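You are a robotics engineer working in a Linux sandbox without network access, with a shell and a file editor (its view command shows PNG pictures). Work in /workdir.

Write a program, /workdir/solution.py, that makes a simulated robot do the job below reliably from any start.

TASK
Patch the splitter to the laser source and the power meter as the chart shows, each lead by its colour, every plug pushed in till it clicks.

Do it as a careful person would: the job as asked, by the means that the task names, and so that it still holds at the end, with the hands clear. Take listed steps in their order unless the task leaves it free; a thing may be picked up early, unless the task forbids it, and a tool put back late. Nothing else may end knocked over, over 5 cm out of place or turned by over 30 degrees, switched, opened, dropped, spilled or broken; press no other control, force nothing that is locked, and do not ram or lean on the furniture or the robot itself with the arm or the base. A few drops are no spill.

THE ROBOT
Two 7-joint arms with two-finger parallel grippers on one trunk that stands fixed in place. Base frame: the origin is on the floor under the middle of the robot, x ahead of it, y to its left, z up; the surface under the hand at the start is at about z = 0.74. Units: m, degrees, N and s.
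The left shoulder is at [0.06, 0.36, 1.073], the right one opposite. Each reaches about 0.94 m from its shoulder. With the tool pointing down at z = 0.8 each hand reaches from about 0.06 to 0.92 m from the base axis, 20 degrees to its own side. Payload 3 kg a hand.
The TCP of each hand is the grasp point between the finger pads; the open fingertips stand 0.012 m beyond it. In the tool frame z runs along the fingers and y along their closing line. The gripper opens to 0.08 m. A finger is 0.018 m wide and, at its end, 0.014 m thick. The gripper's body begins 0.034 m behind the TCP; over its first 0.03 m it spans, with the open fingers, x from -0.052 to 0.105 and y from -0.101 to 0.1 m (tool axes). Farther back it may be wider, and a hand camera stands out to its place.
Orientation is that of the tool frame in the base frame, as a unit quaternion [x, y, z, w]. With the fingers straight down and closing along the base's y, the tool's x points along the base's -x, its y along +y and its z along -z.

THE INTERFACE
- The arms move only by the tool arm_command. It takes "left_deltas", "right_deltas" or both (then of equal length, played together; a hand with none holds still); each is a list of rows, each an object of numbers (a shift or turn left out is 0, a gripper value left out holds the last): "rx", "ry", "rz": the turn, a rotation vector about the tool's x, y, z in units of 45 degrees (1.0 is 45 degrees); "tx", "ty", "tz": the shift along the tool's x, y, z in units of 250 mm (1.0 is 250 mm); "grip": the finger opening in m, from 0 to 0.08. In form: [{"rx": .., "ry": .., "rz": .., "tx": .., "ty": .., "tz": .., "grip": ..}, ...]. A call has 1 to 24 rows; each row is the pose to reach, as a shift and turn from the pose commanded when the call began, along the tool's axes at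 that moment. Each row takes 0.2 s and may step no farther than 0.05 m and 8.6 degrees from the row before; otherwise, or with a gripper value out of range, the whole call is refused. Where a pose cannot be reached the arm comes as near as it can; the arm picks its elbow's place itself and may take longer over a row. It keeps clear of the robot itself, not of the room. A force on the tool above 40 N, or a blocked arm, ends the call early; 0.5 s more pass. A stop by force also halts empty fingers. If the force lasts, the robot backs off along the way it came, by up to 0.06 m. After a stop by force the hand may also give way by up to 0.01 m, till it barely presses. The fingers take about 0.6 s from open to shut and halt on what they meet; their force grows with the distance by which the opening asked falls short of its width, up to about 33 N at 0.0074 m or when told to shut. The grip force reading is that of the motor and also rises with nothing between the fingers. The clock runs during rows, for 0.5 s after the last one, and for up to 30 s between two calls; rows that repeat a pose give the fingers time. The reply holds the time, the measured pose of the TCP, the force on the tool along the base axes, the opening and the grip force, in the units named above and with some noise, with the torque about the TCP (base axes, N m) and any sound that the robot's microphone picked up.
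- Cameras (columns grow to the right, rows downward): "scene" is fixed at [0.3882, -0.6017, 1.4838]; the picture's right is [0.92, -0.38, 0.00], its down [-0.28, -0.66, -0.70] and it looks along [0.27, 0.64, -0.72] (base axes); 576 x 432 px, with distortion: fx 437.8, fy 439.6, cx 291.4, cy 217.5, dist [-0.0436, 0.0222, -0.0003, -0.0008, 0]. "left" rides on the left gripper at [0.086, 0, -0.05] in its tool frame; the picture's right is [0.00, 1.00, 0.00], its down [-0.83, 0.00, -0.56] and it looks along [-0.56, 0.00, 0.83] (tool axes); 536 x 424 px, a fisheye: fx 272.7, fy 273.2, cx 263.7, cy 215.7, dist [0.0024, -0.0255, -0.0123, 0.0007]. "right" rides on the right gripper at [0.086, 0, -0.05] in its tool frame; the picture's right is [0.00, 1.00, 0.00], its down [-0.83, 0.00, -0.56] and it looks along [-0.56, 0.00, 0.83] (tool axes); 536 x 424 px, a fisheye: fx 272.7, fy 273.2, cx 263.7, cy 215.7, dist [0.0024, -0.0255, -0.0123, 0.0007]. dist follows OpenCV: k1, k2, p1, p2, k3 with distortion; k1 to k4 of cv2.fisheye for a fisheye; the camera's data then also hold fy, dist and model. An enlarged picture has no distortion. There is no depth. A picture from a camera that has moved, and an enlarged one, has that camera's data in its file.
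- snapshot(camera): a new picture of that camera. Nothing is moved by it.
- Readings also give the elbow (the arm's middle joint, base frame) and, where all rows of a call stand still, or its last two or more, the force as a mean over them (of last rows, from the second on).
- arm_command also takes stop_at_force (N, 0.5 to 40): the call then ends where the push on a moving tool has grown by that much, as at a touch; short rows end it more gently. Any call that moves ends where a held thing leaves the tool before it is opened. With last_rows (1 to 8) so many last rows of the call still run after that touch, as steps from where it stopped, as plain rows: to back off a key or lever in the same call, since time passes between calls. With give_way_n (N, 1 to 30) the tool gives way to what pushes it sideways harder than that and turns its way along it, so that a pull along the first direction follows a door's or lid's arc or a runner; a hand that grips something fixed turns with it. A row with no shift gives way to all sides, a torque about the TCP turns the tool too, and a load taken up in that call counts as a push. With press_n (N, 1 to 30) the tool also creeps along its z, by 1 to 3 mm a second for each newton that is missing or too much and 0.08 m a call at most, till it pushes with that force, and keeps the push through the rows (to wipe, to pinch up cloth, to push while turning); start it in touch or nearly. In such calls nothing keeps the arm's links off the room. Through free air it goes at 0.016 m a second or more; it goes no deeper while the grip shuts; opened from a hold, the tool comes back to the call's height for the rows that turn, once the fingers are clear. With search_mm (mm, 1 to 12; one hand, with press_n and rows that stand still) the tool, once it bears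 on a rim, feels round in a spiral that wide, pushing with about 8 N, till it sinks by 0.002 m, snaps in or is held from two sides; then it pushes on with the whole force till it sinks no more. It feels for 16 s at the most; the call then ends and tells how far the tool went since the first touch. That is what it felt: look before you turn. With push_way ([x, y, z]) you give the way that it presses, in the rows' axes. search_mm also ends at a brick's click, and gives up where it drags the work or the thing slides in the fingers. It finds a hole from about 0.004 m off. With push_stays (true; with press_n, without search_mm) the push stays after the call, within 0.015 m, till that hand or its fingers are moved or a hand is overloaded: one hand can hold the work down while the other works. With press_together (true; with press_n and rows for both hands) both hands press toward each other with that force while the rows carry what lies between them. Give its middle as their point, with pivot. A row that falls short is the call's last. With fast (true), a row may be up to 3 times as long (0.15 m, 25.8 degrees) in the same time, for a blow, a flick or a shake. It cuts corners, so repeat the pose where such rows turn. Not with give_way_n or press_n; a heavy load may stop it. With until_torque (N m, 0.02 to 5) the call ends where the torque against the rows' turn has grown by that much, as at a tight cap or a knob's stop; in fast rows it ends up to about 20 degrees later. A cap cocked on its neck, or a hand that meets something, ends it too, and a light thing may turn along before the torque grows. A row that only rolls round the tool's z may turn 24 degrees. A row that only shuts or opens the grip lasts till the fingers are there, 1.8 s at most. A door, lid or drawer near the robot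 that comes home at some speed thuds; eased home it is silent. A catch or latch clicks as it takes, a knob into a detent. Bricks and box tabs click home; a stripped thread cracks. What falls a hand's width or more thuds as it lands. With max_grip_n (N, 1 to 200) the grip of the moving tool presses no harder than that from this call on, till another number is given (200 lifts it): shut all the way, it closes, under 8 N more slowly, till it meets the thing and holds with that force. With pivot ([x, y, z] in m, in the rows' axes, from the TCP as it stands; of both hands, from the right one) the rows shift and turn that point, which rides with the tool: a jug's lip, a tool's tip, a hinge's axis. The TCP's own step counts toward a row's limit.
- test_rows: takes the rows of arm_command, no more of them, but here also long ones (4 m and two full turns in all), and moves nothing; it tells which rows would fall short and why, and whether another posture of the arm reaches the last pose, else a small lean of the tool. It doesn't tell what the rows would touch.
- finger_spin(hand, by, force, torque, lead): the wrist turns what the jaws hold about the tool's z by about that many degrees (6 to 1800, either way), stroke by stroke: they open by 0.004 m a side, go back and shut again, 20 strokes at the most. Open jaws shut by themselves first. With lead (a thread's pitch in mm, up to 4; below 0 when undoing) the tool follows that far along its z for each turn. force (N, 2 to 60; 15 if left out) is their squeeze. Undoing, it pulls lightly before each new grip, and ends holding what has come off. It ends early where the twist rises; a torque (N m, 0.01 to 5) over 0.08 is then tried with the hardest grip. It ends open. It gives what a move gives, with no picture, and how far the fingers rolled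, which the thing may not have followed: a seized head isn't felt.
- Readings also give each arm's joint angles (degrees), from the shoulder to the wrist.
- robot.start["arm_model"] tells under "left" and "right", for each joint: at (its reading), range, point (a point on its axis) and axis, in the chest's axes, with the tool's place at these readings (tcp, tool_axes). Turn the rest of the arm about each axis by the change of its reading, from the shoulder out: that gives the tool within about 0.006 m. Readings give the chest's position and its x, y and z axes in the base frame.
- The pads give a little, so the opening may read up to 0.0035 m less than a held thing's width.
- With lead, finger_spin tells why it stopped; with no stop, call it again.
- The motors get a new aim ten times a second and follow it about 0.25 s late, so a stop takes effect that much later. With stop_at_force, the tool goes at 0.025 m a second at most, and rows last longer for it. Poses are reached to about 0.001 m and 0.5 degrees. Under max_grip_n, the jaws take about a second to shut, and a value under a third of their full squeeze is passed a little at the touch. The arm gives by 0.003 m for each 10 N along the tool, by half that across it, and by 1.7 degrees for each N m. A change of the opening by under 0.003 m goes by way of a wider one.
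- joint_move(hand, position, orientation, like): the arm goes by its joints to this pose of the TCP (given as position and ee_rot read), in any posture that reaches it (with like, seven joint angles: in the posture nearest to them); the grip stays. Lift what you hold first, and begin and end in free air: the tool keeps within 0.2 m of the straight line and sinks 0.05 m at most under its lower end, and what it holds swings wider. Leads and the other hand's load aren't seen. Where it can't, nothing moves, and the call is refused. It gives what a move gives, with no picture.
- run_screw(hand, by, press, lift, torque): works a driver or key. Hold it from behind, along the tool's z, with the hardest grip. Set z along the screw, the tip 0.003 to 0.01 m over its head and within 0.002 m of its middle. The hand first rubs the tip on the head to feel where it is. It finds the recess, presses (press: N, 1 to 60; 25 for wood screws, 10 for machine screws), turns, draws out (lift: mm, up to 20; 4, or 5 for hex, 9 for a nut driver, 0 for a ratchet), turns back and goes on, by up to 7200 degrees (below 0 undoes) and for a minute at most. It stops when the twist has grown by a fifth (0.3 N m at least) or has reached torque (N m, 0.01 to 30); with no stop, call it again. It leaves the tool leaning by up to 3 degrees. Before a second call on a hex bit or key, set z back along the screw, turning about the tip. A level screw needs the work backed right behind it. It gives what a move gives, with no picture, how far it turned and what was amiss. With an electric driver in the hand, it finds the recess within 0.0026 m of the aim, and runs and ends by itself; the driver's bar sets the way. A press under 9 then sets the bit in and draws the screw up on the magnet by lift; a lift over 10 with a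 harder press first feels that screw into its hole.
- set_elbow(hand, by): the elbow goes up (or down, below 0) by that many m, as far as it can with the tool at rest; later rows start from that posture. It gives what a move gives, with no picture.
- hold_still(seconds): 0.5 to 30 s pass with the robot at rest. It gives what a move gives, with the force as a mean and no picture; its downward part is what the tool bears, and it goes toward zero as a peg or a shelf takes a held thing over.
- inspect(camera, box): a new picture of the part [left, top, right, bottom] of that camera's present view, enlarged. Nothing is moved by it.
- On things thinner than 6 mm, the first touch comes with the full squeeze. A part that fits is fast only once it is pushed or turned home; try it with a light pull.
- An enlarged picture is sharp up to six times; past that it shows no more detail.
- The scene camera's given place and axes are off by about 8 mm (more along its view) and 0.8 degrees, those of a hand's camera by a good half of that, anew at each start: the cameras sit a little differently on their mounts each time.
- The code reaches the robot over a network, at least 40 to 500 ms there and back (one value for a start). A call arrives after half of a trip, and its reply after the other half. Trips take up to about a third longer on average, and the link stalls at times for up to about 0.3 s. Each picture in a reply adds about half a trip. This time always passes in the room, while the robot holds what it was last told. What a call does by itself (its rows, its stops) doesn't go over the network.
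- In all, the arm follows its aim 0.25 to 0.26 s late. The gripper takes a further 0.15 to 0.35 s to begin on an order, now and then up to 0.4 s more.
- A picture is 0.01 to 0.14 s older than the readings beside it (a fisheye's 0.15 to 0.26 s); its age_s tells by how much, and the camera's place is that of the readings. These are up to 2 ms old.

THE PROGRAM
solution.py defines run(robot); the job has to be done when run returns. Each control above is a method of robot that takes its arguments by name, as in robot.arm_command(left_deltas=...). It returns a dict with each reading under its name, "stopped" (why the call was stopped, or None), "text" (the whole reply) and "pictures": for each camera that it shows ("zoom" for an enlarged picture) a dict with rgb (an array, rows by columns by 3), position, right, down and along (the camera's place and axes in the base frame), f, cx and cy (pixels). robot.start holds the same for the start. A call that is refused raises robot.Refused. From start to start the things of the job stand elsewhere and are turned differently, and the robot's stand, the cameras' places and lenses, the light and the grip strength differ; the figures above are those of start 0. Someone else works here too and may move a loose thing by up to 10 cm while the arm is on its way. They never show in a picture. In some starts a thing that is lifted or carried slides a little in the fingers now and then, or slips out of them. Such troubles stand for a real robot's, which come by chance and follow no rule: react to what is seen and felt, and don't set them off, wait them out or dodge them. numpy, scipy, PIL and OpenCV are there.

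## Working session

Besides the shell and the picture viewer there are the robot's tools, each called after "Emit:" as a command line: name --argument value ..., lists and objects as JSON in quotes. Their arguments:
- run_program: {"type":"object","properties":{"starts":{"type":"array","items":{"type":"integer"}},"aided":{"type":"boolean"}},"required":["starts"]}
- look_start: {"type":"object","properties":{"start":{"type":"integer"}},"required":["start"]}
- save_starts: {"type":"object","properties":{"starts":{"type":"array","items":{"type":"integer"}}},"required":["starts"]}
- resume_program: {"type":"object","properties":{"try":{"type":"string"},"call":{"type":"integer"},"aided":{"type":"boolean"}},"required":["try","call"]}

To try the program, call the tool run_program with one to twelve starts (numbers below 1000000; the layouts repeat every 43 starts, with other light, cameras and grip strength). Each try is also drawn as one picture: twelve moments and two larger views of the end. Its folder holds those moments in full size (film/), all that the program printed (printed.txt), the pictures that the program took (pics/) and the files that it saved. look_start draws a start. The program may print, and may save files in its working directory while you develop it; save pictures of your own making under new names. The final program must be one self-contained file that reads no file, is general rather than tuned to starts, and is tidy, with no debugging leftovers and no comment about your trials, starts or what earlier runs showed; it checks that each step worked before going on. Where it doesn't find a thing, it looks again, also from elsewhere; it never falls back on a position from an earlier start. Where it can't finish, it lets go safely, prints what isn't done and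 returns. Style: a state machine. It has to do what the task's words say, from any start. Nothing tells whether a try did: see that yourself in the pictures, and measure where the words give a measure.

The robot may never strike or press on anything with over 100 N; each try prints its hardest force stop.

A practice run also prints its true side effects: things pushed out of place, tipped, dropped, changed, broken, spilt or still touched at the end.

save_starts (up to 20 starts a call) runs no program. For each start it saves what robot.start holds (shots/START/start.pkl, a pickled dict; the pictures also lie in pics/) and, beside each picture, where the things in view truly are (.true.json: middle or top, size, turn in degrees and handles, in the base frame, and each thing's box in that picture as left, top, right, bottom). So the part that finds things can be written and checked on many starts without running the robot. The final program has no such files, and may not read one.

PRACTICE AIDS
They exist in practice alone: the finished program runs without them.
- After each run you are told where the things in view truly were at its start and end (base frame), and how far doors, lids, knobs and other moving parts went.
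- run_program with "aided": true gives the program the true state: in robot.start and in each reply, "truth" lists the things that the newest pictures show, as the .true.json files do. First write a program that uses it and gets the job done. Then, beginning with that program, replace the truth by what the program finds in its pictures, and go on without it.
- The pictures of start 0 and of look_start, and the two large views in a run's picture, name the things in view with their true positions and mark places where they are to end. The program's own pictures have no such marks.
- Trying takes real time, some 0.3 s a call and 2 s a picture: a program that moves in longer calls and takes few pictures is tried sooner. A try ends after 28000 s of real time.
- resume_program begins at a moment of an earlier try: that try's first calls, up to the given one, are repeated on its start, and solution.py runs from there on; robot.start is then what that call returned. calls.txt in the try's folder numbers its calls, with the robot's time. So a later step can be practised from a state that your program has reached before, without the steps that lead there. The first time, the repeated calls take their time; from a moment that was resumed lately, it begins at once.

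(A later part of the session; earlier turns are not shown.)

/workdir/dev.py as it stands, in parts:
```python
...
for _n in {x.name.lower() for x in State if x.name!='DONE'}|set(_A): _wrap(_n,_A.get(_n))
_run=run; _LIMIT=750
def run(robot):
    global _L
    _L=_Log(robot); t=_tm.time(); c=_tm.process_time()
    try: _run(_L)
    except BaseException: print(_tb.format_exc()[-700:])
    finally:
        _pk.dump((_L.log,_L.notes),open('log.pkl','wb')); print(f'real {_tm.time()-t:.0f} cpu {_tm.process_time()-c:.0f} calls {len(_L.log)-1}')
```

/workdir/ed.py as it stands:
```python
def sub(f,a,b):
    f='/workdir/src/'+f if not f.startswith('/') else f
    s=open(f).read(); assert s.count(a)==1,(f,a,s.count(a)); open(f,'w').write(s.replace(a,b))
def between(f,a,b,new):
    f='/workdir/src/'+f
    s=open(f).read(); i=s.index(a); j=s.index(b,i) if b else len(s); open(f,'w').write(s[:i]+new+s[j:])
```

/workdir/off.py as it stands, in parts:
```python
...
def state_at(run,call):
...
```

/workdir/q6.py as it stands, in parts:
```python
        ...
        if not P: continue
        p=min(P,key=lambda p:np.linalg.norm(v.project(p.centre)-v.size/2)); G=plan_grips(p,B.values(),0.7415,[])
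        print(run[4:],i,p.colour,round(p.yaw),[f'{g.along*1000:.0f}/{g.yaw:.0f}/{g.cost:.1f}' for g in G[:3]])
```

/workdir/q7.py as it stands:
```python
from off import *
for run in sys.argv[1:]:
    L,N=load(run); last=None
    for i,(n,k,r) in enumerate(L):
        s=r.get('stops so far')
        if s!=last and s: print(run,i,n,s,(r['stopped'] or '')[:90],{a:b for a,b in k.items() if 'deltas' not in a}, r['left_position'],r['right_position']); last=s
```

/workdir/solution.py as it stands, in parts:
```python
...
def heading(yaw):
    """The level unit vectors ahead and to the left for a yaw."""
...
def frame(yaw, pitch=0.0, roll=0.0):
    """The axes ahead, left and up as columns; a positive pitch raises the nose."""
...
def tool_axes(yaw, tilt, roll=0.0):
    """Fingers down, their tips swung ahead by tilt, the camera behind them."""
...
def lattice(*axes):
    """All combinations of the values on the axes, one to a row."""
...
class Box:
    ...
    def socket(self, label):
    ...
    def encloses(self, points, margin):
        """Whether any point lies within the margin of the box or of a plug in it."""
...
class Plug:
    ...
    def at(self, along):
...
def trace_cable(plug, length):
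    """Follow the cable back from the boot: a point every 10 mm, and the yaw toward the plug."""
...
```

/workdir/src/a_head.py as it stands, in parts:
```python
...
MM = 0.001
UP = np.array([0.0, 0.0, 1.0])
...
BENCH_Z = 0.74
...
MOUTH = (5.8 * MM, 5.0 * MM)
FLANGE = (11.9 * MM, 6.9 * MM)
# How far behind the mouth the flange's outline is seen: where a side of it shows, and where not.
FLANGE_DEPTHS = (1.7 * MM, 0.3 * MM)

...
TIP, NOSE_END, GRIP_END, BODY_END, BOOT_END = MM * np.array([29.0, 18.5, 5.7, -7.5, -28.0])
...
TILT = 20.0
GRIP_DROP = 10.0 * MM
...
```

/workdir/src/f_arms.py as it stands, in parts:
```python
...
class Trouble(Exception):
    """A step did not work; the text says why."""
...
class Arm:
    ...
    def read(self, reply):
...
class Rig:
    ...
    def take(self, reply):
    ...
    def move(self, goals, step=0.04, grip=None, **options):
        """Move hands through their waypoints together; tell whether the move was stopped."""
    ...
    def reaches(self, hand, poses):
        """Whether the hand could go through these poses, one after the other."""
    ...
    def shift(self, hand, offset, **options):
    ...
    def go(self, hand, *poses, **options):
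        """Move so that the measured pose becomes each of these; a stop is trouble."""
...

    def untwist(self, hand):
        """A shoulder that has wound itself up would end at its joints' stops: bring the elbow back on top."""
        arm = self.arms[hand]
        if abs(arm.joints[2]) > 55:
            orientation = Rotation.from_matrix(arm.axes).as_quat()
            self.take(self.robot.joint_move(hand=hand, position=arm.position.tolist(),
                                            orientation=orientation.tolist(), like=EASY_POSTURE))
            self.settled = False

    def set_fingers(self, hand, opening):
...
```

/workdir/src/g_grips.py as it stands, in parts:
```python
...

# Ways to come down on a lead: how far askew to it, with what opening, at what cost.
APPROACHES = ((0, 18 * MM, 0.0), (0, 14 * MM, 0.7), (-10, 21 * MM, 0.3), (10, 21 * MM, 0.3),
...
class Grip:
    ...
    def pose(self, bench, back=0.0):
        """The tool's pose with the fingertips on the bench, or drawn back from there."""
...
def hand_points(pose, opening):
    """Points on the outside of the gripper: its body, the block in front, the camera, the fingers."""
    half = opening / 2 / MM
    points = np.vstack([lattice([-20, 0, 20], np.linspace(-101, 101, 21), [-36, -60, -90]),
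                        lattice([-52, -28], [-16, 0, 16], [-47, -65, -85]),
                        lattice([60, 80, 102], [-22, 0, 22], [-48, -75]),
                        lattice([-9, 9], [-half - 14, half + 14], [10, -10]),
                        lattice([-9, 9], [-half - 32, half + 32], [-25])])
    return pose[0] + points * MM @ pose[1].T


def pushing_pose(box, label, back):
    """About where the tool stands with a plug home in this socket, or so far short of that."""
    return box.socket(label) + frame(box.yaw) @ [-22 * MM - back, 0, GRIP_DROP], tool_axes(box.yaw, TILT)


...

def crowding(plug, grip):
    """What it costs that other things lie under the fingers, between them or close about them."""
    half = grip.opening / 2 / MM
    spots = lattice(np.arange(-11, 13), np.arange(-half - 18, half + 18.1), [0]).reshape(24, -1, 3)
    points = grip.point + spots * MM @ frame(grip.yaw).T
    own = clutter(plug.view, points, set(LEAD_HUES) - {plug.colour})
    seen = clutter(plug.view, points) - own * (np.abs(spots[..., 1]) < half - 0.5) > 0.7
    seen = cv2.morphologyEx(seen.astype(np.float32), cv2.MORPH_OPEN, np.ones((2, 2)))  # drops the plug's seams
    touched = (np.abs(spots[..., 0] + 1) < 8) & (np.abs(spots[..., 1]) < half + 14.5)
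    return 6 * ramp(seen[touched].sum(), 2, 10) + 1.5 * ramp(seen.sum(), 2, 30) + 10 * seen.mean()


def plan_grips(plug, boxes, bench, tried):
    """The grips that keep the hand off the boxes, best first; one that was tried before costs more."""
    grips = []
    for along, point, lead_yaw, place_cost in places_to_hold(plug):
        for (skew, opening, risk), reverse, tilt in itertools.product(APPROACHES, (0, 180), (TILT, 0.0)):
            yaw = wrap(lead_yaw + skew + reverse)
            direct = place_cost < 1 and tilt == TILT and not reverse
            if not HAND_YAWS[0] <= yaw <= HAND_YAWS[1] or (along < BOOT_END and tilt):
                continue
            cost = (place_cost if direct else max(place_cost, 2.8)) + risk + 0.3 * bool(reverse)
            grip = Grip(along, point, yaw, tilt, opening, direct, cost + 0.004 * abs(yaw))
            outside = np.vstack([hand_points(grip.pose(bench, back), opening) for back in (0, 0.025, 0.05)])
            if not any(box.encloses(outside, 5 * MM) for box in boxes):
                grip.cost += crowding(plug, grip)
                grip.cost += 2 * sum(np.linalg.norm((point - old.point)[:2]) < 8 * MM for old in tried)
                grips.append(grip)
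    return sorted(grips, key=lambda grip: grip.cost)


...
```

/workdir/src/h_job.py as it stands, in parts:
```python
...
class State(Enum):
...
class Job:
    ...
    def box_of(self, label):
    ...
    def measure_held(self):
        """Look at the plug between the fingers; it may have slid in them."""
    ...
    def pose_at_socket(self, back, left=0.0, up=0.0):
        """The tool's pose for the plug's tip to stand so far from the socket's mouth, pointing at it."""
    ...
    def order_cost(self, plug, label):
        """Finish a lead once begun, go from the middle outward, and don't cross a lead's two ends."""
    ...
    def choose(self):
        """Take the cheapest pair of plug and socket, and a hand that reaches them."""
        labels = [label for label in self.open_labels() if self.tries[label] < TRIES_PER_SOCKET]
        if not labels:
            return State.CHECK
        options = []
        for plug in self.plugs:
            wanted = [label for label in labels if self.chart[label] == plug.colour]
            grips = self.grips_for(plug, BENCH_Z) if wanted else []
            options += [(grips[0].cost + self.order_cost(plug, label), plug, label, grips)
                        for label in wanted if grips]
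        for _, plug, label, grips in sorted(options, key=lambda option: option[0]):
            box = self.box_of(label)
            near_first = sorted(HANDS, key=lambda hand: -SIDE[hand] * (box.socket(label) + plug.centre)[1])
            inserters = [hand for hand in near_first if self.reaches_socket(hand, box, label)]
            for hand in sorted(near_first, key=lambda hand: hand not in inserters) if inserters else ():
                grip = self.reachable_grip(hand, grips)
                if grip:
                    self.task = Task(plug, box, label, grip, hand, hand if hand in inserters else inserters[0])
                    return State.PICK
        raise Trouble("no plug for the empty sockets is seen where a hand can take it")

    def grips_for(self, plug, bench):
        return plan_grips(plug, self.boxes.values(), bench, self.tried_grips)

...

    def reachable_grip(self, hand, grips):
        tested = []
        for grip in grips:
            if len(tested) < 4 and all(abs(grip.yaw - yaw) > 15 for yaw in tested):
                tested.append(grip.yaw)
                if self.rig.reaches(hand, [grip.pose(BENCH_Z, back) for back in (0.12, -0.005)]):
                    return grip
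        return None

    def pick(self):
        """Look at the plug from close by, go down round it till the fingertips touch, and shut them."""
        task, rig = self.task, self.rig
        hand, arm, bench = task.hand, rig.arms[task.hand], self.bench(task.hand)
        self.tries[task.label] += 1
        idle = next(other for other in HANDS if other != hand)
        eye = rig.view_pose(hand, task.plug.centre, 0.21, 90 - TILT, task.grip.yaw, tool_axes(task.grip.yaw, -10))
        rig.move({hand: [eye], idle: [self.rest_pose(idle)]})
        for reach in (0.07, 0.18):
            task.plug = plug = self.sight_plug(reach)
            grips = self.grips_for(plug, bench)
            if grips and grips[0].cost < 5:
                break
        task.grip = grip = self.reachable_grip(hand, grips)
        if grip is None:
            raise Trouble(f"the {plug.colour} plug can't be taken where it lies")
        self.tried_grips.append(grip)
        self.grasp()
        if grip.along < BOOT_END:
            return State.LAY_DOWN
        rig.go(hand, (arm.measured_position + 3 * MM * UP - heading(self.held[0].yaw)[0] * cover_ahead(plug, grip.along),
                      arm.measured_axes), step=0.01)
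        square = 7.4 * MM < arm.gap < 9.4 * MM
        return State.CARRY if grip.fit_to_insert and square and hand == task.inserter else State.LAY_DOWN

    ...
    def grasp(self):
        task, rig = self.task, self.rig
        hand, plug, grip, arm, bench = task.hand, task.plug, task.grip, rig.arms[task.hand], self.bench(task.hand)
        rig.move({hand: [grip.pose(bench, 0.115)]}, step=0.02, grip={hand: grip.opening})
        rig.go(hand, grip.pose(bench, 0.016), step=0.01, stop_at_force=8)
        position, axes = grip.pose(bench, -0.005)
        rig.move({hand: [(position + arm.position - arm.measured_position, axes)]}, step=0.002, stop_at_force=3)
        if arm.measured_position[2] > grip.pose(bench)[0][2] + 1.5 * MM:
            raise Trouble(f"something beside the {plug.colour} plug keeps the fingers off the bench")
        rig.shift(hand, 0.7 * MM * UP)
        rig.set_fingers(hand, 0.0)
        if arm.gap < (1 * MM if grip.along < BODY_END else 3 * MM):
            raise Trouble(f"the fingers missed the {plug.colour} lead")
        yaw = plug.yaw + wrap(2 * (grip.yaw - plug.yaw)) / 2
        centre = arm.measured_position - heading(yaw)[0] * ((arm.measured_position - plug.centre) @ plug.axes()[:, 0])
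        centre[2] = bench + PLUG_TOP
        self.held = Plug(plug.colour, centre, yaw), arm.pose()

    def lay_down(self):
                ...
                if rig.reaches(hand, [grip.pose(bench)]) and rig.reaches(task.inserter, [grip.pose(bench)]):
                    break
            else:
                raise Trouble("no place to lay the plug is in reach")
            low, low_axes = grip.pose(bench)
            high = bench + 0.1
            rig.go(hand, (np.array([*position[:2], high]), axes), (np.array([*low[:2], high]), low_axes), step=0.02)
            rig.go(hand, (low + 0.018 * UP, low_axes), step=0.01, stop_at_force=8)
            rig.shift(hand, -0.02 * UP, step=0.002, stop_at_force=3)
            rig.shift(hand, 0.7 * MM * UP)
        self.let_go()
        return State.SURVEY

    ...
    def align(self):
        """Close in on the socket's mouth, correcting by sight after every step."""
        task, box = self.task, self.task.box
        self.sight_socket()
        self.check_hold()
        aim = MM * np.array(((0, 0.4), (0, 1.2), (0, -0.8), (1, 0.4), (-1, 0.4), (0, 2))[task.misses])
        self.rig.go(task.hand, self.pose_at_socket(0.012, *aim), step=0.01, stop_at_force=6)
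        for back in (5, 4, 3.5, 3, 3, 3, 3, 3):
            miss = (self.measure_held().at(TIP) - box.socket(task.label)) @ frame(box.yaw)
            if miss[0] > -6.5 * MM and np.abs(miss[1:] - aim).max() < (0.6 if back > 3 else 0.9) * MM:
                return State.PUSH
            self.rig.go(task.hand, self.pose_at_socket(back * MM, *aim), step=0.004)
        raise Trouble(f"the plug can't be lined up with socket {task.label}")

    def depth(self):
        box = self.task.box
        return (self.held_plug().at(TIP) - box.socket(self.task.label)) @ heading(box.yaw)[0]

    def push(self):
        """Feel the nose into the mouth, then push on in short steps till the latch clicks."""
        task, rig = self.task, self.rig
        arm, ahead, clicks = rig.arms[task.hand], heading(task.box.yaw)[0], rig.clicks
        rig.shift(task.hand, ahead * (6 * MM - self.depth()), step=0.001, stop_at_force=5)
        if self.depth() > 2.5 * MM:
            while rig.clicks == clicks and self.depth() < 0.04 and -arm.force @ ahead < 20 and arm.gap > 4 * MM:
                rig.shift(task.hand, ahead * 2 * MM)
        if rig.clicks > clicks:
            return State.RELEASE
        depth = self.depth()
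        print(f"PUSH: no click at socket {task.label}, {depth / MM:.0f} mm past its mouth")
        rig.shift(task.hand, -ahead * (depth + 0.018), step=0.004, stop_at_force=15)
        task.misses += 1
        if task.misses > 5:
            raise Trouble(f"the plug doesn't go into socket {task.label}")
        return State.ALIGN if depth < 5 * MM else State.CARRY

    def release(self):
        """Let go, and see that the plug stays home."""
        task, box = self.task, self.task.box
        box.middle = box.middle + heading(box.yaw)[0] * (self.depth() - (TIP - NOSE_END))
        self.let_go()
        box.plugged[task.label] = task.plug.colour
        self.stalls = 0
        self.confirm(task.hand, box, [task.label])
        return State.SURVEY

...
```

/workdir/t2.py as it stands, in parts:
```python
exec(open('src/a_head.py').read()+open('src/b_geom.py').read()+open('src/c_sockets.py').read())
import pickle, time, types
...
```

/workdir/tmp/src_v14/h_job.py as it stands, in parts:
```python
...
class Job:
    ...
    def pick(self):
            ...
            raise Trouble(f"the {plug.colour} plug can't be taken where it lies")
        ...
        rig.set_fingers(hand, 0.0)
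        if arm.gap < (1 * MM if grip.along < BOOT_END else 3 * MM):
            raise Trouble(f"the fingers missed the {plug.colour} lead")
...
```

```bash
cd /workdir && python - <<'E'
from ed import *
sub('a_head.py','FLANGE = (11.9 * MM, 6.9 * MM)','FLANGE = (11.7 * MM, 6.85 * MM)')
sub('a_head.py','FLANGE_DEPTHS = (1.7 * MM, 0.3 * MM)','FLANGE_DEPTHS = (2.0 * MM, 0.3 * MM)')
sub('g_grips.py','''# Ways to come down''','''# Where the fingers may hold a plug to push it home, along from its middle, and at what cost.
HOLDS = {1 * MM: 0.2, -3 * MM: 0.0, -7 * MM: 0.2, -11 * MM: 0.6, -15 * MM: 1.2, -19 * MM: 1.8}
# Ways to come down''')
sub('g_grips.py','''lattice([-20, 0, 20], np.linspace(-101, 101, 21), [-36, -60, -90]),
''','''lattice([-17, 0, 17], np.linspace(-101, 101, 21), [-36]),
                        lattice([-26, 26], np.linspace(-101, 101, 21), [-62, -90]),
''')
between('g_grips.py','def pushing_pose(','def crowding(','''def pushing_pose(box, label, along):
    """Where the tool stands with a plug home in this socket, holding it so far along from its middle."""
    return box.socket(label) + frame(box.yaw) @ [along - NOSE_END, 0, GRIP_DROP], tool_axes(box.yaw, TILT)


def foremost_hold(box, label, boxes):
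    """How far forward the plug for this socket may be held: the hand is wide, and a box may stand out."""
    clear = [along for along in HOLDS
             if not any(other.encloses(hand_points(pushing_pose(box, label, along), 0.009), 2.5 * MM)
                        for other in boxes if other is not box)]
    return max(clear, default=min(HOLDS))


def places_to_hold(plug):
    """Places on a plug and on its cable: (along, point, the lead's yaw there, cost)."""
    places = [(along, plug.at(along), plug.yaw, cost) for along, cost in {**HOLDS, 10 * MM: 0.3, 18 * MM: 0.7}.items()]
    for count, (point, yaw) in enumerate(trace_cable(plug, 0.14)[1:], 2):
        places.append((BOOT_END - count * 10 * MM, point, yaw, 3.2 + 0.05 * count))
    return places


''')
sub('g_grips.py','def plan_grips(plug, boxes, bench, tried):','def plan_grips(plug, boxes, bench, foremost, tried):')
sub('g_grips.py','direct = place_cost < 1 and tilt == TILT and not reverse','direct = BOOT_END < along <= foremost and tilt == TILT and not reverse')
sub('g_grips.py','cost = (place_cost if direct else max(place_cost, 2.8)) + risk + 0.3 * bool(reverse)','cost = place_cost + risk + 2.8 * (not direct) + 0.3 * bool(reverse)')
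sub('f_arms.py','''    def untwist(self''','''    def touch_down(self, hand, pose):
        """Go down to about this pose, the last of the way slowly, till the fingertips touch; then ease off."""
        arm = self.arms[hand]
        for height, step in ((2 * MM, 2 * MM), (-5 * MM, 0.7 * MM)):
            goal = pose[0] + height * UP + arm.position - arm.measured_position
            if self.move({hand: [(goal, pose[1])]}, step=step, stop_at_force=3):
                break
        self.shift(hand, 0.7 * MM * UP)

    def feel_in(self, hand, way):
        """Press this way, feeling round for the hole if the tip bears on its rim."""
        arm = self.arms[hand]
        self.take(self.robot.arm_command(**{hand + "_deltas": [{}, {}]}, press_n=11, search_mm=5,
                                         push_way=(way @ arm.axes).tolist()))
        arm.position, arm.axes = arm.pose()
        self.settled = False

    def untwist(self''')
f='h_job.py'
between(f,'        position, axes = grip.pose(bench, -0.005)','        rig.set_fingers(hand, 0.0)','''        rig.touch_down(hand, grip.pose(bench))
''')
sub(f,'if arm.gap < (1 * MM if grip.along < BODY_END else 3 * MM):','if arm.gap < (1 * MM if grip.along < BOOT_END else 3 * MM):')
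sub(f,'''            rig.shift(hand, -0.02 * UP, step=0.002, stop_at_force=3)
            rig.shift(hand, 0.7 * MM * UP)
''','''            rig.touch_down(hand, (low, low_axes))
''')
between(f,'            wanted = [label for label in labels','        for _, plug, label, grips in sorted','''            for label in labels:
                grips = self.grips_for(plug, label, BENCH_Z) if self.chart[label] == plug.colour else []
                if grips:
                    options.append((grips[0].cost + self.order_cost(plug, label), plug, label, grips))
''')
between(f,'    def grips_for(','    def reachable_grip(','''    def grips_for(self, plug, label, bench):
        boxes = self.boxes.values()
        return plan_grips(plug, boxes, bench, foremost_hold(self.box_of(label), label, boxes), self.tried_grips)

    def reaches_socket(self, hand, box, label):
        return self.rig.reaches(hand, [pushing_pose(box, label, along) for along in (-0.08, -0.03, 0.01)])

''')
sub(f,'grips = self.grips_for(plug, bench)','grips = self.grips_for(plug, task.label, bench)')
between(f,'        aim = MM * np.array(','    def depth(self):','''        aim = np.array([0.0, 0.3 * MM])
        self.rig.go(task.hand, self.pose_at_socket(0.012, *aim), step=0.01, stop_at_force=6)
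        for count in range(7):
            miss = (self.measure_held().at(TIP) - box.socket(task.label)) @ frame(box.yaw)
            if miss[0] > -6.5 * MM and np.abs(miss[1:] - aim).max() < (0.5 + 0.1 * count) * MM:
                return State.PUSH
            self.rig.go(task.hand, self.pose_at_socket(max(5 - count, 3) * MM, *aim), step=0.004)
        raise Trouble(f"the plug can't be lined up with socket {task.label}")

''')
between(f,'        if self.depth() > 2.5 * MM:','        if rig.clicks > clicks:','''        while (rig.clicks == clicks and 2.5 * MM < self.depth() < 0.02 and -arm.force @ ahead < 11
               and arm.gap > 4 * MM):
            rig.shift(task.hand, ahead * 2 * MM)
        if rig.clicks == clicks and arm.gap > 4 * MM:
            rig.feel_in(task.hand, ahead)
''')
between(f,'        if task.misses > 5:','    def release(self)','''        if task.misses > 1:
            raise Trouble(f"the plug doesn't go into socket {task.label}")
        return State.CARRY

''')
sub(f,'''        box.middle = box.middle + heading(box.yaw)[0] * (self.depth() - (TIP - NOSE_END))
''','')
E
sed -i "s/G=plan_grips(p,B.values(),0.7415,\[\])/G=plan_grips(p,B.values(),0.7415,0.001,[])/" q6.py; python q6.py 014_start4 | cut -c1-70 | paste - - ; python - <<'E'
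from off import *
for run,c in (('015_start25',45),('014_start4',45),('014_start1',45)):
    L,N,C,B=state_at(run,c); print(run,{l:round(foremost_hold(b,l,B.values())*1000) for b in B.values() for l in b.offsets})
E
python - <<'E'
s=open('/workdir/dev.py').read()
s=s.replace("_run=run; _LIMIT=750","_run=run; _LIMIT=900")
s=s.replace("print(f'real {_tm.time()-t:.0f}","print(f'began {_tm.strftime(\"%H:%M:%S\",_tm.gmtime(t))} real {_tm.time()-t:.0f}")
open('/workdir/dev.py','w').write(s)
E
cat src/*.py dev.py > solution.py
```

```text
start4 45 red 8 ['-3/8/0.0', '1/8/0.2', '-7/8/0.2']	start4 143 red 52 ['-3/52/0.2', '1/52/0.4', '-7/52/0.4']
start4 202 orange -25 ['-3/-25/0.1', '1/-25/0.3', '-7/-25/0.3']	start4 247 orange 56 ['-7/46/0.7', '-3/36/0.7', '1/36/0.9']
start4 304 blue 7 ['-3/7/0.0', '1/7/0.2', '-7/7/0.2']	start4 404 yellow 8 ['-3/8/0.0', '1/8/0.2', '-7/8/0.2']
start4 485 yellow 25 ['-3/25/0.1', '1/25/0.3', '-7/25/0.3']	start4 532 green -33 ['-7/-23/0.6', '1/-13/0.9', '-7/-13/0.9']
start4 566 green 27 ['-3/27/0.1', '1/27/0.3', '-7/27/0.3']	start4 600 blue -31 ['-7/-11/9.0', '-11/-21/9.1', '-11/-11/9.3']
start4 620 green 28 ['-3/28/0.1', '1/28/0.3', '-7/28/0.3']	start4 654 green 0 ['-3/-0/0.0', '1/-0/0.2', '-7/-0/0.2']
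start4 688 green -38 ['-3/-38/0.2', '-7/-38/0.4', '-3/-28/0.4']	start4 736 green -27 ['-108/-10/6.4', '-118/-18/6.5', '-108/-0/6.7']
015_start25 {'OUT': 1, 'IN': -19, '1': 1, '2': 1, '3': 1, '4': 1, 'A': 1, 'B': 1, 'C': 1, 'D': 1}
014_start4 {'OUT': 1, 'IN': -11, '1': 1, '2': 1, '3': -7, '4': -7, 'A': 1, 'B': 1, 'C': 1, 'D': 1}
014_start1 {'OUT': 1, 'IN': -7, '1': 1, '2': 1, '3': 1, '4': 1, 'A': 1, 'B': 1, 'C': 1, 'D': 1}
```

Emit:
run_program --starts '[25,0,18]' --aided true

```text
start 25: the program ran to its end; ended at 1229 s after 652 calls; force stops 0; side effects: none; picture: runs/016_start25/film.png
truly, at the start (base frame, m): yellow test lead middle [0.584, 0.195, 0.742]; yellow plug middle [0.686, 0.274, 0.744], turned -65.0 degrees; yellow plug middle [0.71, 0.223, 0.744], turned -65.0 degrees; blue test lead middle [0.542, -0.245, 0.742]; blue plug middle [0.666, -0.211, 0.744], turned -87.0 degrees; blue plug middle [0.669, -0.267, 0.744], turned -87.0 degrees; orange test lead middle [0.561, 0.029, 0.742]; orange plug middle [0.689, 0.041, 0.744], turned -97.0 degrees; orange plug middle [0.682, -0.014, 0.744], turned -97.0 degrees; green test lead middle [0.607, -0.326, 0.742]; green plug middle [0.737, -0.314, 0.744], turned -124.0 degrees; green plug middle [0.706, -0.361, 0.744], turned -124.0 degrees; red test lead middle [0.591, -0.094, 0.742]; red plug middle [0.72, -0.098, 0.744], turned -104.0 degrees; red plug middle [0.706, -0.152, 0.744], turned -104.0 degrees; laser source middle [0.838, 0.205, 0.792], turned -99.0 degrees
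truly, at the end (base frame, m): yellow test lead middle [0.642, 0.153, 0.76]; yellow plug middle [0.754, 0.219, 0.782], turned -99.0 degrees; yellow plug middle [0.776, 0.085, 0.782], turned -90.0 degrees; blue test lead middle [0.658, -0.096, 0.76]; blue plug middle [0.777, 0.024, 0.782], turned -88.0 degrees; blue plug middle [0.772, -0.2, 0.782], turned -90.0 degrees; orange test lead middle [0.658, -0.125, 0.759]; orange plug middle [0.777, -0.015, 0.782], turned -90.0 degrees; orange plug middle [0.772, -0.24, 0.782], turned -89.0 degrees; green test lead middle [0.662, -0.187, 0.761]; green plug middle [0.777, -0.055, 0.782], turned -90.0 degrees; green plug middle [0.773, -0.28, 0.782], turned -90.0 degrees; red test lead middle [0.658, -0.204, 0.758]; red plug middle [0.777, -0.095, 0.782], turned -90.0 degrees; red plug middle [0.773, -0.32, 0.782], turned -90.0 degrees; power meter middle [0.858, -0.259, 0.792], turned -89.0 degrees
PICK: the fingers missed the blue lead
PUSH: no click at socket IN, 12 mm past its mouth
All five leads are patched; every plug clicked and is seen to be home.
began 22:15:47 real 2033 cpu 137 calls 652

start 0: the program ran to its end; ended at 816 s after 612 calls; force stops 1, the hardest at 40 N; side effects: none; picture: runs/016_start0/film.png
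truly, at the start (base frame, m): yellow test lead middle [0.589, 0.356, 0.742]; yellow plug middle [0.716, 0.332, 0.744], turned -113.0 degrees; yellow plug middle [0.694, 0.281, 0.744], turned -113.0 degrees; blue test lead middle [0.593, -0.173, 0.744]; blue plug middle [0.687, -0.081, 0.744], turned -58.0 degrees; blue plug middle [0.717, -0.129, 0.744], turned -58.0 degrees; orange test lead middle [0.567, 0.121, 0.742]; orange plug middle [0.688, 0.167, 0.744], turned -82.0 degrees; orange plug middle [0.695, 0.111, 0.744], turned -82.0 degrees; green test lead middle [0.504, -0.294, 0.742]; green plug middle [0.607, -0.216, 0.744], turned -66.0 degrees; green plug middle [0.63, -0.267, 0.744], turned -66.0 degrees; red test lead middle [0.57, -0.013, 0.742]; red plug middle [0.681, 0.052, 0.744], turned -72.0 degrees; red plug middle [0.699, -0.001, 0.744], turned -72.0 degrees; power meter middle [0.84, -0.161, 0.792], turned -91.0 degrees
truly, at the end (base frame, m): yellow test lead middle [0.66, 0.176, 0.764]; yellow plug middle [0.759, 0.293, 0.782], turned -78.0 degrees; yellow plug middle [0.759, 0.183, 0.782], turned -88.0 degrees; blue test lead middle [0.644, 0.003, 0.755]; blue plug middle [0.761, 0.123, 0.782], turned -88.0 degrees; blue plug middle [0.757, -0.099, 0.782], turned -91.0 degrees; orange test lead middle [0.641, -0.018, 0.758]; orange plug middle [0.759, 0.083, 0.782], turned -90.0 degrees; orange plug middle [0.756, -0.139, 0.782], turned -92.0 degrees; green test lead middle [0.658, -0.028, 0.765]; green plug middle [0.763, 0.043, 0.782], turned -89.0 degrees; green plug middle [0.755, -0.179, 0.782], turned -91.0 degrees; red test lead middle [0.642, -0.096, 0.758]; red plug middle [0.763, 0.003, 0.782], turned -89.0 degrees;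 red plug middle [0.754, -0.219, 0.782], turned -91.0 degrees; laser source middle [0.843, 0.312, 0.792], turned -77.0 degrees
All five leads are patched; every plug clicked and is seen to be home.
began 22:15:47 real 1623 cpu 137 calls 612

start 18: the program ran to its end; ended at 963 s after 694 calls; force stops 0; side effects: none; picture: runs/016_start18/film.png
truly, at the start (base frame, m): yellow test lead middle [0.616, 0.259, 0.742]; yellow plug middle [0.736, 0.308, 0.744], turned -80.0 degrees; yellow plug middle [0.745, 0.253, 0.744], turned -80.0 degrees; blue test lead middle [0.526, -0.087, 0.742]; blue plug middle [0.656, -0.061, 0.744], turned -93.0 degrees; blue plug middle [0.647, -0.122, 0.744], turned -96.0 degrees; orange test lead middle [0.525, 0.16, 0.742]; orange plug middle [0.654, 0.163, 0.744], turned -101.0 degrees; orange plug middle [0.643, 0.108, 0.744], turned -101.0 degrees; green test lead middle [0.499, -0.223, 0.742]; green plug middle [0.628, -0.215, 0.744], turned -99.0 degrees; green plug middle [0.619, -0.27, 0.744], turned -99.0 degrees; red test lead middle [0.621, 0.002, 0.742]; red plug middle [0.732, 0.071, 0.744], turned -71.0 degrees; red plug middle [0.748, 0.017, 0.744], turned -71.0 degrees; power meter middle [0.841, -0.169, 0.792], turned -85.0 degrees
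truly, at the end (base frame, m): yellow test lead middle [0.643, 0.247, 0.759]; yellow plug middle [0.778, 0.31, 0.782], turned -90.0 degrees; yellow plug middle [0.755, 0.182, 0.782], turned -93.0 degrees; blue test lead middle [0.639, -0.001, 0.76]; blue plug middle [0.753, 0.121, 0.782], turned -93.0 degrees; blue plug middle [0.75, -0.117, 0.782], turned -85.0 degrees; orange test lead middle [0.639, -0.038, 0.76]; orange plug middle [0.749, 0.082, 0.782], turned -93.0 degrees; orange plug middle [0.756, -0.157, 0.782], turned -85.0 degrees; green test lead middle [0.645, -0.067, 0.77]; green plug middle [0.745, 0.041, 0.783], turned -91.0 degrees; green plug middle [0.76, -0.196, 0.782], turned -86.0 degrees; red test lead middle [0.638, -0.123, 0.759]; red plug middle [0.745, 0.001, 0.782], turned -91.0 degrees; red plug middle [0.761, -0.236, 0.782], turned -85.0 degrees; laser source middle [0.862, 0.31, 0.792], turned -90.0 degrees
CARRY: no green plug is seen between the fingers
PICK: the fingers missed the red lead
All five leads are patched; every plug clicked and is seen to be home.
began 22:15:47 real 1905 cpu 143 calls 694
```

```bash
cd /workdir && sed -i 's/if k==.room. and.*$/pass/' rep.py && python rep.py 016_start25 016_start0 016_start18; python q7.py 016_start0; nproc
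```

```text
016_start25 
[40] 11p red(719,-98,-14)->4 rr s-3 y-14 t20 c0.1 gap8.1 @54 CAR | aim -5.4,-0.0,-0.0 REL@74 d11 F-7,-2,1 
[85] 12p red(705,-152,-13)->D rr s-3 y-13 t20 c0.1 gap7.9 @99 CAR | aim -3.9,-0.1,0.6 REL@122 d11 F-7,3,1 
[133] 11p orange(681,-14,-8)->B rr s-3 y-8 t20 c0.0 gap7.8 @147 CAR | aim -4.8,0.2,0.6 REL@167 d9 F-7,-0,2 
[178] 7p orange(691,37,59)->2 ll s-3 y59 t20 c0.2 gap8.2 @192 CAR | aim -4.9,-0.4,0.6 REL@213 d10 F1,-1,-1 
[224] 6p green(705,-361,-34)->C rr s-3 y-34 t20 c0.1 gap7.9 @238 CAR | aim -3.0,0.3,0.3 REL@262 d11 F-7,-0,-0 
[273] 7p !!pick@287: the fingers missed the blue lead 
[295] 6p yellow(710,222,25)->IN ll s-19 y25 t20 c1.9 gap7.7 @309 CAR | aim -5.4,0.4,0.4 CAR@330 d-18 F-1,1,-0 | aim -4.8,-0.2,0.5 REL@352 d14 F-6,2,2 
[363] 5p yellow(687,273,42)->OUT ll s-3 y42 t20 c0.2 gap8.2 @377 CAR | aim -4.0,-0.4,-0.3 REL@400 d10 F-7,2,2 
[411] 5p blue(666,-211,2)->1 rr s-98 y-18 t0 c6.4 gap2.1 @425 LAY 
[434] 4p blue(587,-211,3)->1 rr s-15 y3 t20 c1.2 gap7.5 @448 CAR | aim -6.4,-0.2,0.6 REL@468 d10 F-8,-2,0 
[479] 4p green(736,-315,-37)->3 rr s-158 y38 t0 c6.8 gap2.1 @493 LAY 
[502] 3p blue(672,-262,-24)->A rr s-128 y-57 t0 c6.7 gap2.1 @516 LAY 
[525] 2p green(665,-270,-30)->3 rr s-3 y-30 t20 c0.1 gap7.8 @539 CAR | aim -4.7,-0.1,-0.1 REL@559 d11 F-7,-0,1 
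[570] 1p blue(608,-227,-40)->A rr s-58 y-37 t0 c6.3 gap1.0 @584 LAY 
[593] 1p blue(538,-201,-58)->A rr s-3 y-58 t20 c0.2 gap7.8 @607 CAR | aim -2.8,0.0,0.9 REL@634 d12 F-7,-1,1 
[639] 1p 
016_start0 
[40] 11p blue(687,-82,31)->1 ll s-3 y31 t20 c0.1 gap8.2 @55 CAR | aim -4.3,0.1,0.1 REL@76 d13 F-1,1,0 
[87] 11p blue(718,-127,-47)->A rr s-7 y-37 t20 c0.6 gap7.7 @101 CAR | aim -5.1,-0.1,0.3 REL@122 d12 F-6,1,2 
[133] 12p red(698,-1,18)->D rr s-3 y18 t20 c0.1 gap7.9 @147 CAR | aim -3.9,0.2,0.8 REL@170 d10 F-7,2,1 
[181] 8p red(682,52,18)->4 ll s-3 y18 t20 c0.1 gap8.5 @195 CAR | aim -5.2,-0.4,0.2 REL@216 d12 F-8,4,2 
[227] 7p green(606,-216,24)->3 rl s-3 y24 t20 c0.1 gap8.0 @245 LAY 
[274] 7p yellow(693,281,-23)->IN ll s-3 y-23 t20 c0.1 gap8.2 @288 CAR | aim -6.0,0.1,0.2 REL@306 d14 F-0,-0,0 
[317] 6p yellow(717,330,6)->OUT ll s-3 y6 t20 c0.0 gap8.2 @331 CAR | aim -4.6,-0.2,0.8 REL@351 d11 F-7,2,0 
[362] 6p orange(696,110,8)->B lr s-3 y8 t20 c8.3 gap8.2 @381 LAY 
[401] 4p orange(666,59,54)->2 ll s-7 y54 t20 c0.4 gap7.9 @415 CAR | aim -5.7,-0.4,0.1 REL@433 d10 F-0,-0,-1 
[444] 3p orange(588,-215,-59)->B rr s-3 y-59 t20 c0.2 gap8.5 @458 CAR | aim -5.2,0.1,0.6 REL@482 d12 F-7,-1,1 
[493] 2p green(626,208,26)->3 ll s-3 y26 t20 c0.1 gap8.0 @507 CAR | aim -5.9,0.4,0.2 REL@525 d13 F-0,1,1 
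[536] 1p green(592,-153,-75)->C rr s-108 y-51 t0 c6.6 gap1.9 @550 LAY 
[559] 1p green(526,-104,-79)->C rr s-3 y-79 t20 c0.3 gap8.3 @573 CAR | aim -4.9,0.0,0.4 REL@594 d11 F-8,0,0 
[599] 1p 
016_start18 
[41] 11p blue(646,-122,-6)->A rr s-3 y-6 t20 c0.0 gap8.0 @55 CAR | aim -3.7,-0.5,0.0 REL@79 d11 F-7,-2,-1 
[90] 10p blue(656,-61,-5)->1 ll s1 y-25 t20 c0.9 gap8.5 @104 CAR | aim -3.9,0.3,0.2 REL@125 d12 F0,0,-2 
[136] 8p green(626,-215,-9)->3 rl s-3 y-9 t20 c0.0 gap8.3 @154 LAY 
[169] 8p green(618,-270,-14)->C rr s-3 y-14 t20 c0.1 gap8.3 @183 CAR | aim -6.0,-0.1,0.0 REL@201 d13 F-0,-1,-0 
[212] 7p green(578,-94,51)->3 ll s-3 y51 t20 c0.2 gap8.0 @226 CAR !!measure_held@229: no green plug is seen between the fingers !!carry@229: no green plug is seen between the fingers 
[244] 9p green(563,-151,52)->3 rr s-3 y52 t20 c0.2 gap8.0 @258 CAR | aim -3.5,-0.5,0.4 REL@282 d12 F-7,-3,2 
[293] 7p yellow(744,252,10)->IN ll s-3 y10 t20 c0.0 gap8.1 @307 CAR | aim -2.7,0.3,1.0 REL@337 d11 F-6,1,1 
[348] 5p yellow(734,307,10)->OUT ll s-3 y10 t20 c0.0 gap8.1 @362 CAR | aim -4.9,0.2,0.1 REL@386 d11 F-6,-1,3 
[397] 4p orange(642,108,-10)->B lr s-11 y-30 t20 c1.3 gap7.5 @415 LAY 
[434] 4p orange(565,-153,-41)->B rr s-11 y-41 t20 c0.8 gap8.1 @448 CAR | aim -6.0,-0.6,0.8 REL@466 d12 F-1,2,0 
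[477] 3p orange(645,149,59)->2 ll s-3 y59 t20 c0.2 gap8.3 @491 CAR | aim -4.5,0.5,-0.0 REL@514 d11 F-7,0,-0 
[525] 2p !!pick@539: the fingers missed the red lead 
[547] 2p red(749,19,17)->D rr s-58 y22 t0 c6.2 gap1.7 @561 LAY 
[570] 2p red(669,8,18)->D rr s-3 y18 t20 c0.1 gap8.2 @584 CAR | aim -3.5,-0.4,0.8 REL@604 d10 F-6,-0,0 
[615] 1p red(733,71,53)->4 ll s-88 y39 t0 c6.5 gap1.6 @629 LAY 
[638] 1p red(668,30,52)->4 ll s-15 y52 t20 c1.4 gap7.8 @652 CAR | aim -5.1,0.2,0.8 REL@676 d10 F-6,2,0 
[681] 1p 
016_start0 242 arm_command 1, the hardest at 40 N stopped in row 8 (right hand): the force on the tool passed its limit at 40 N (the reading {'stop_at_force': 3} [0.5493, 0.4201, 0.9905] [0.6031, -0.2178, 0.7545]
2
```

```bash
cd /workdir && ls runs/016_start18/film && python -c "
import cv2
a=cv2.imread('runs/016_start18/film.png'); print(a.shape); h=a.shape[0]; cv2.imwrite('tmp/a.png',a[int(h*0.58):])"
```

```text
00_0s.png
01_56s.png
02_88s.png
03_125s.png
04_169s.png
05_240s.png
06_299s.png
07_416s.png
08_516s.png
09_715s.png
10_839s.png
11_963s.png
(1000, 1280, 3)
```

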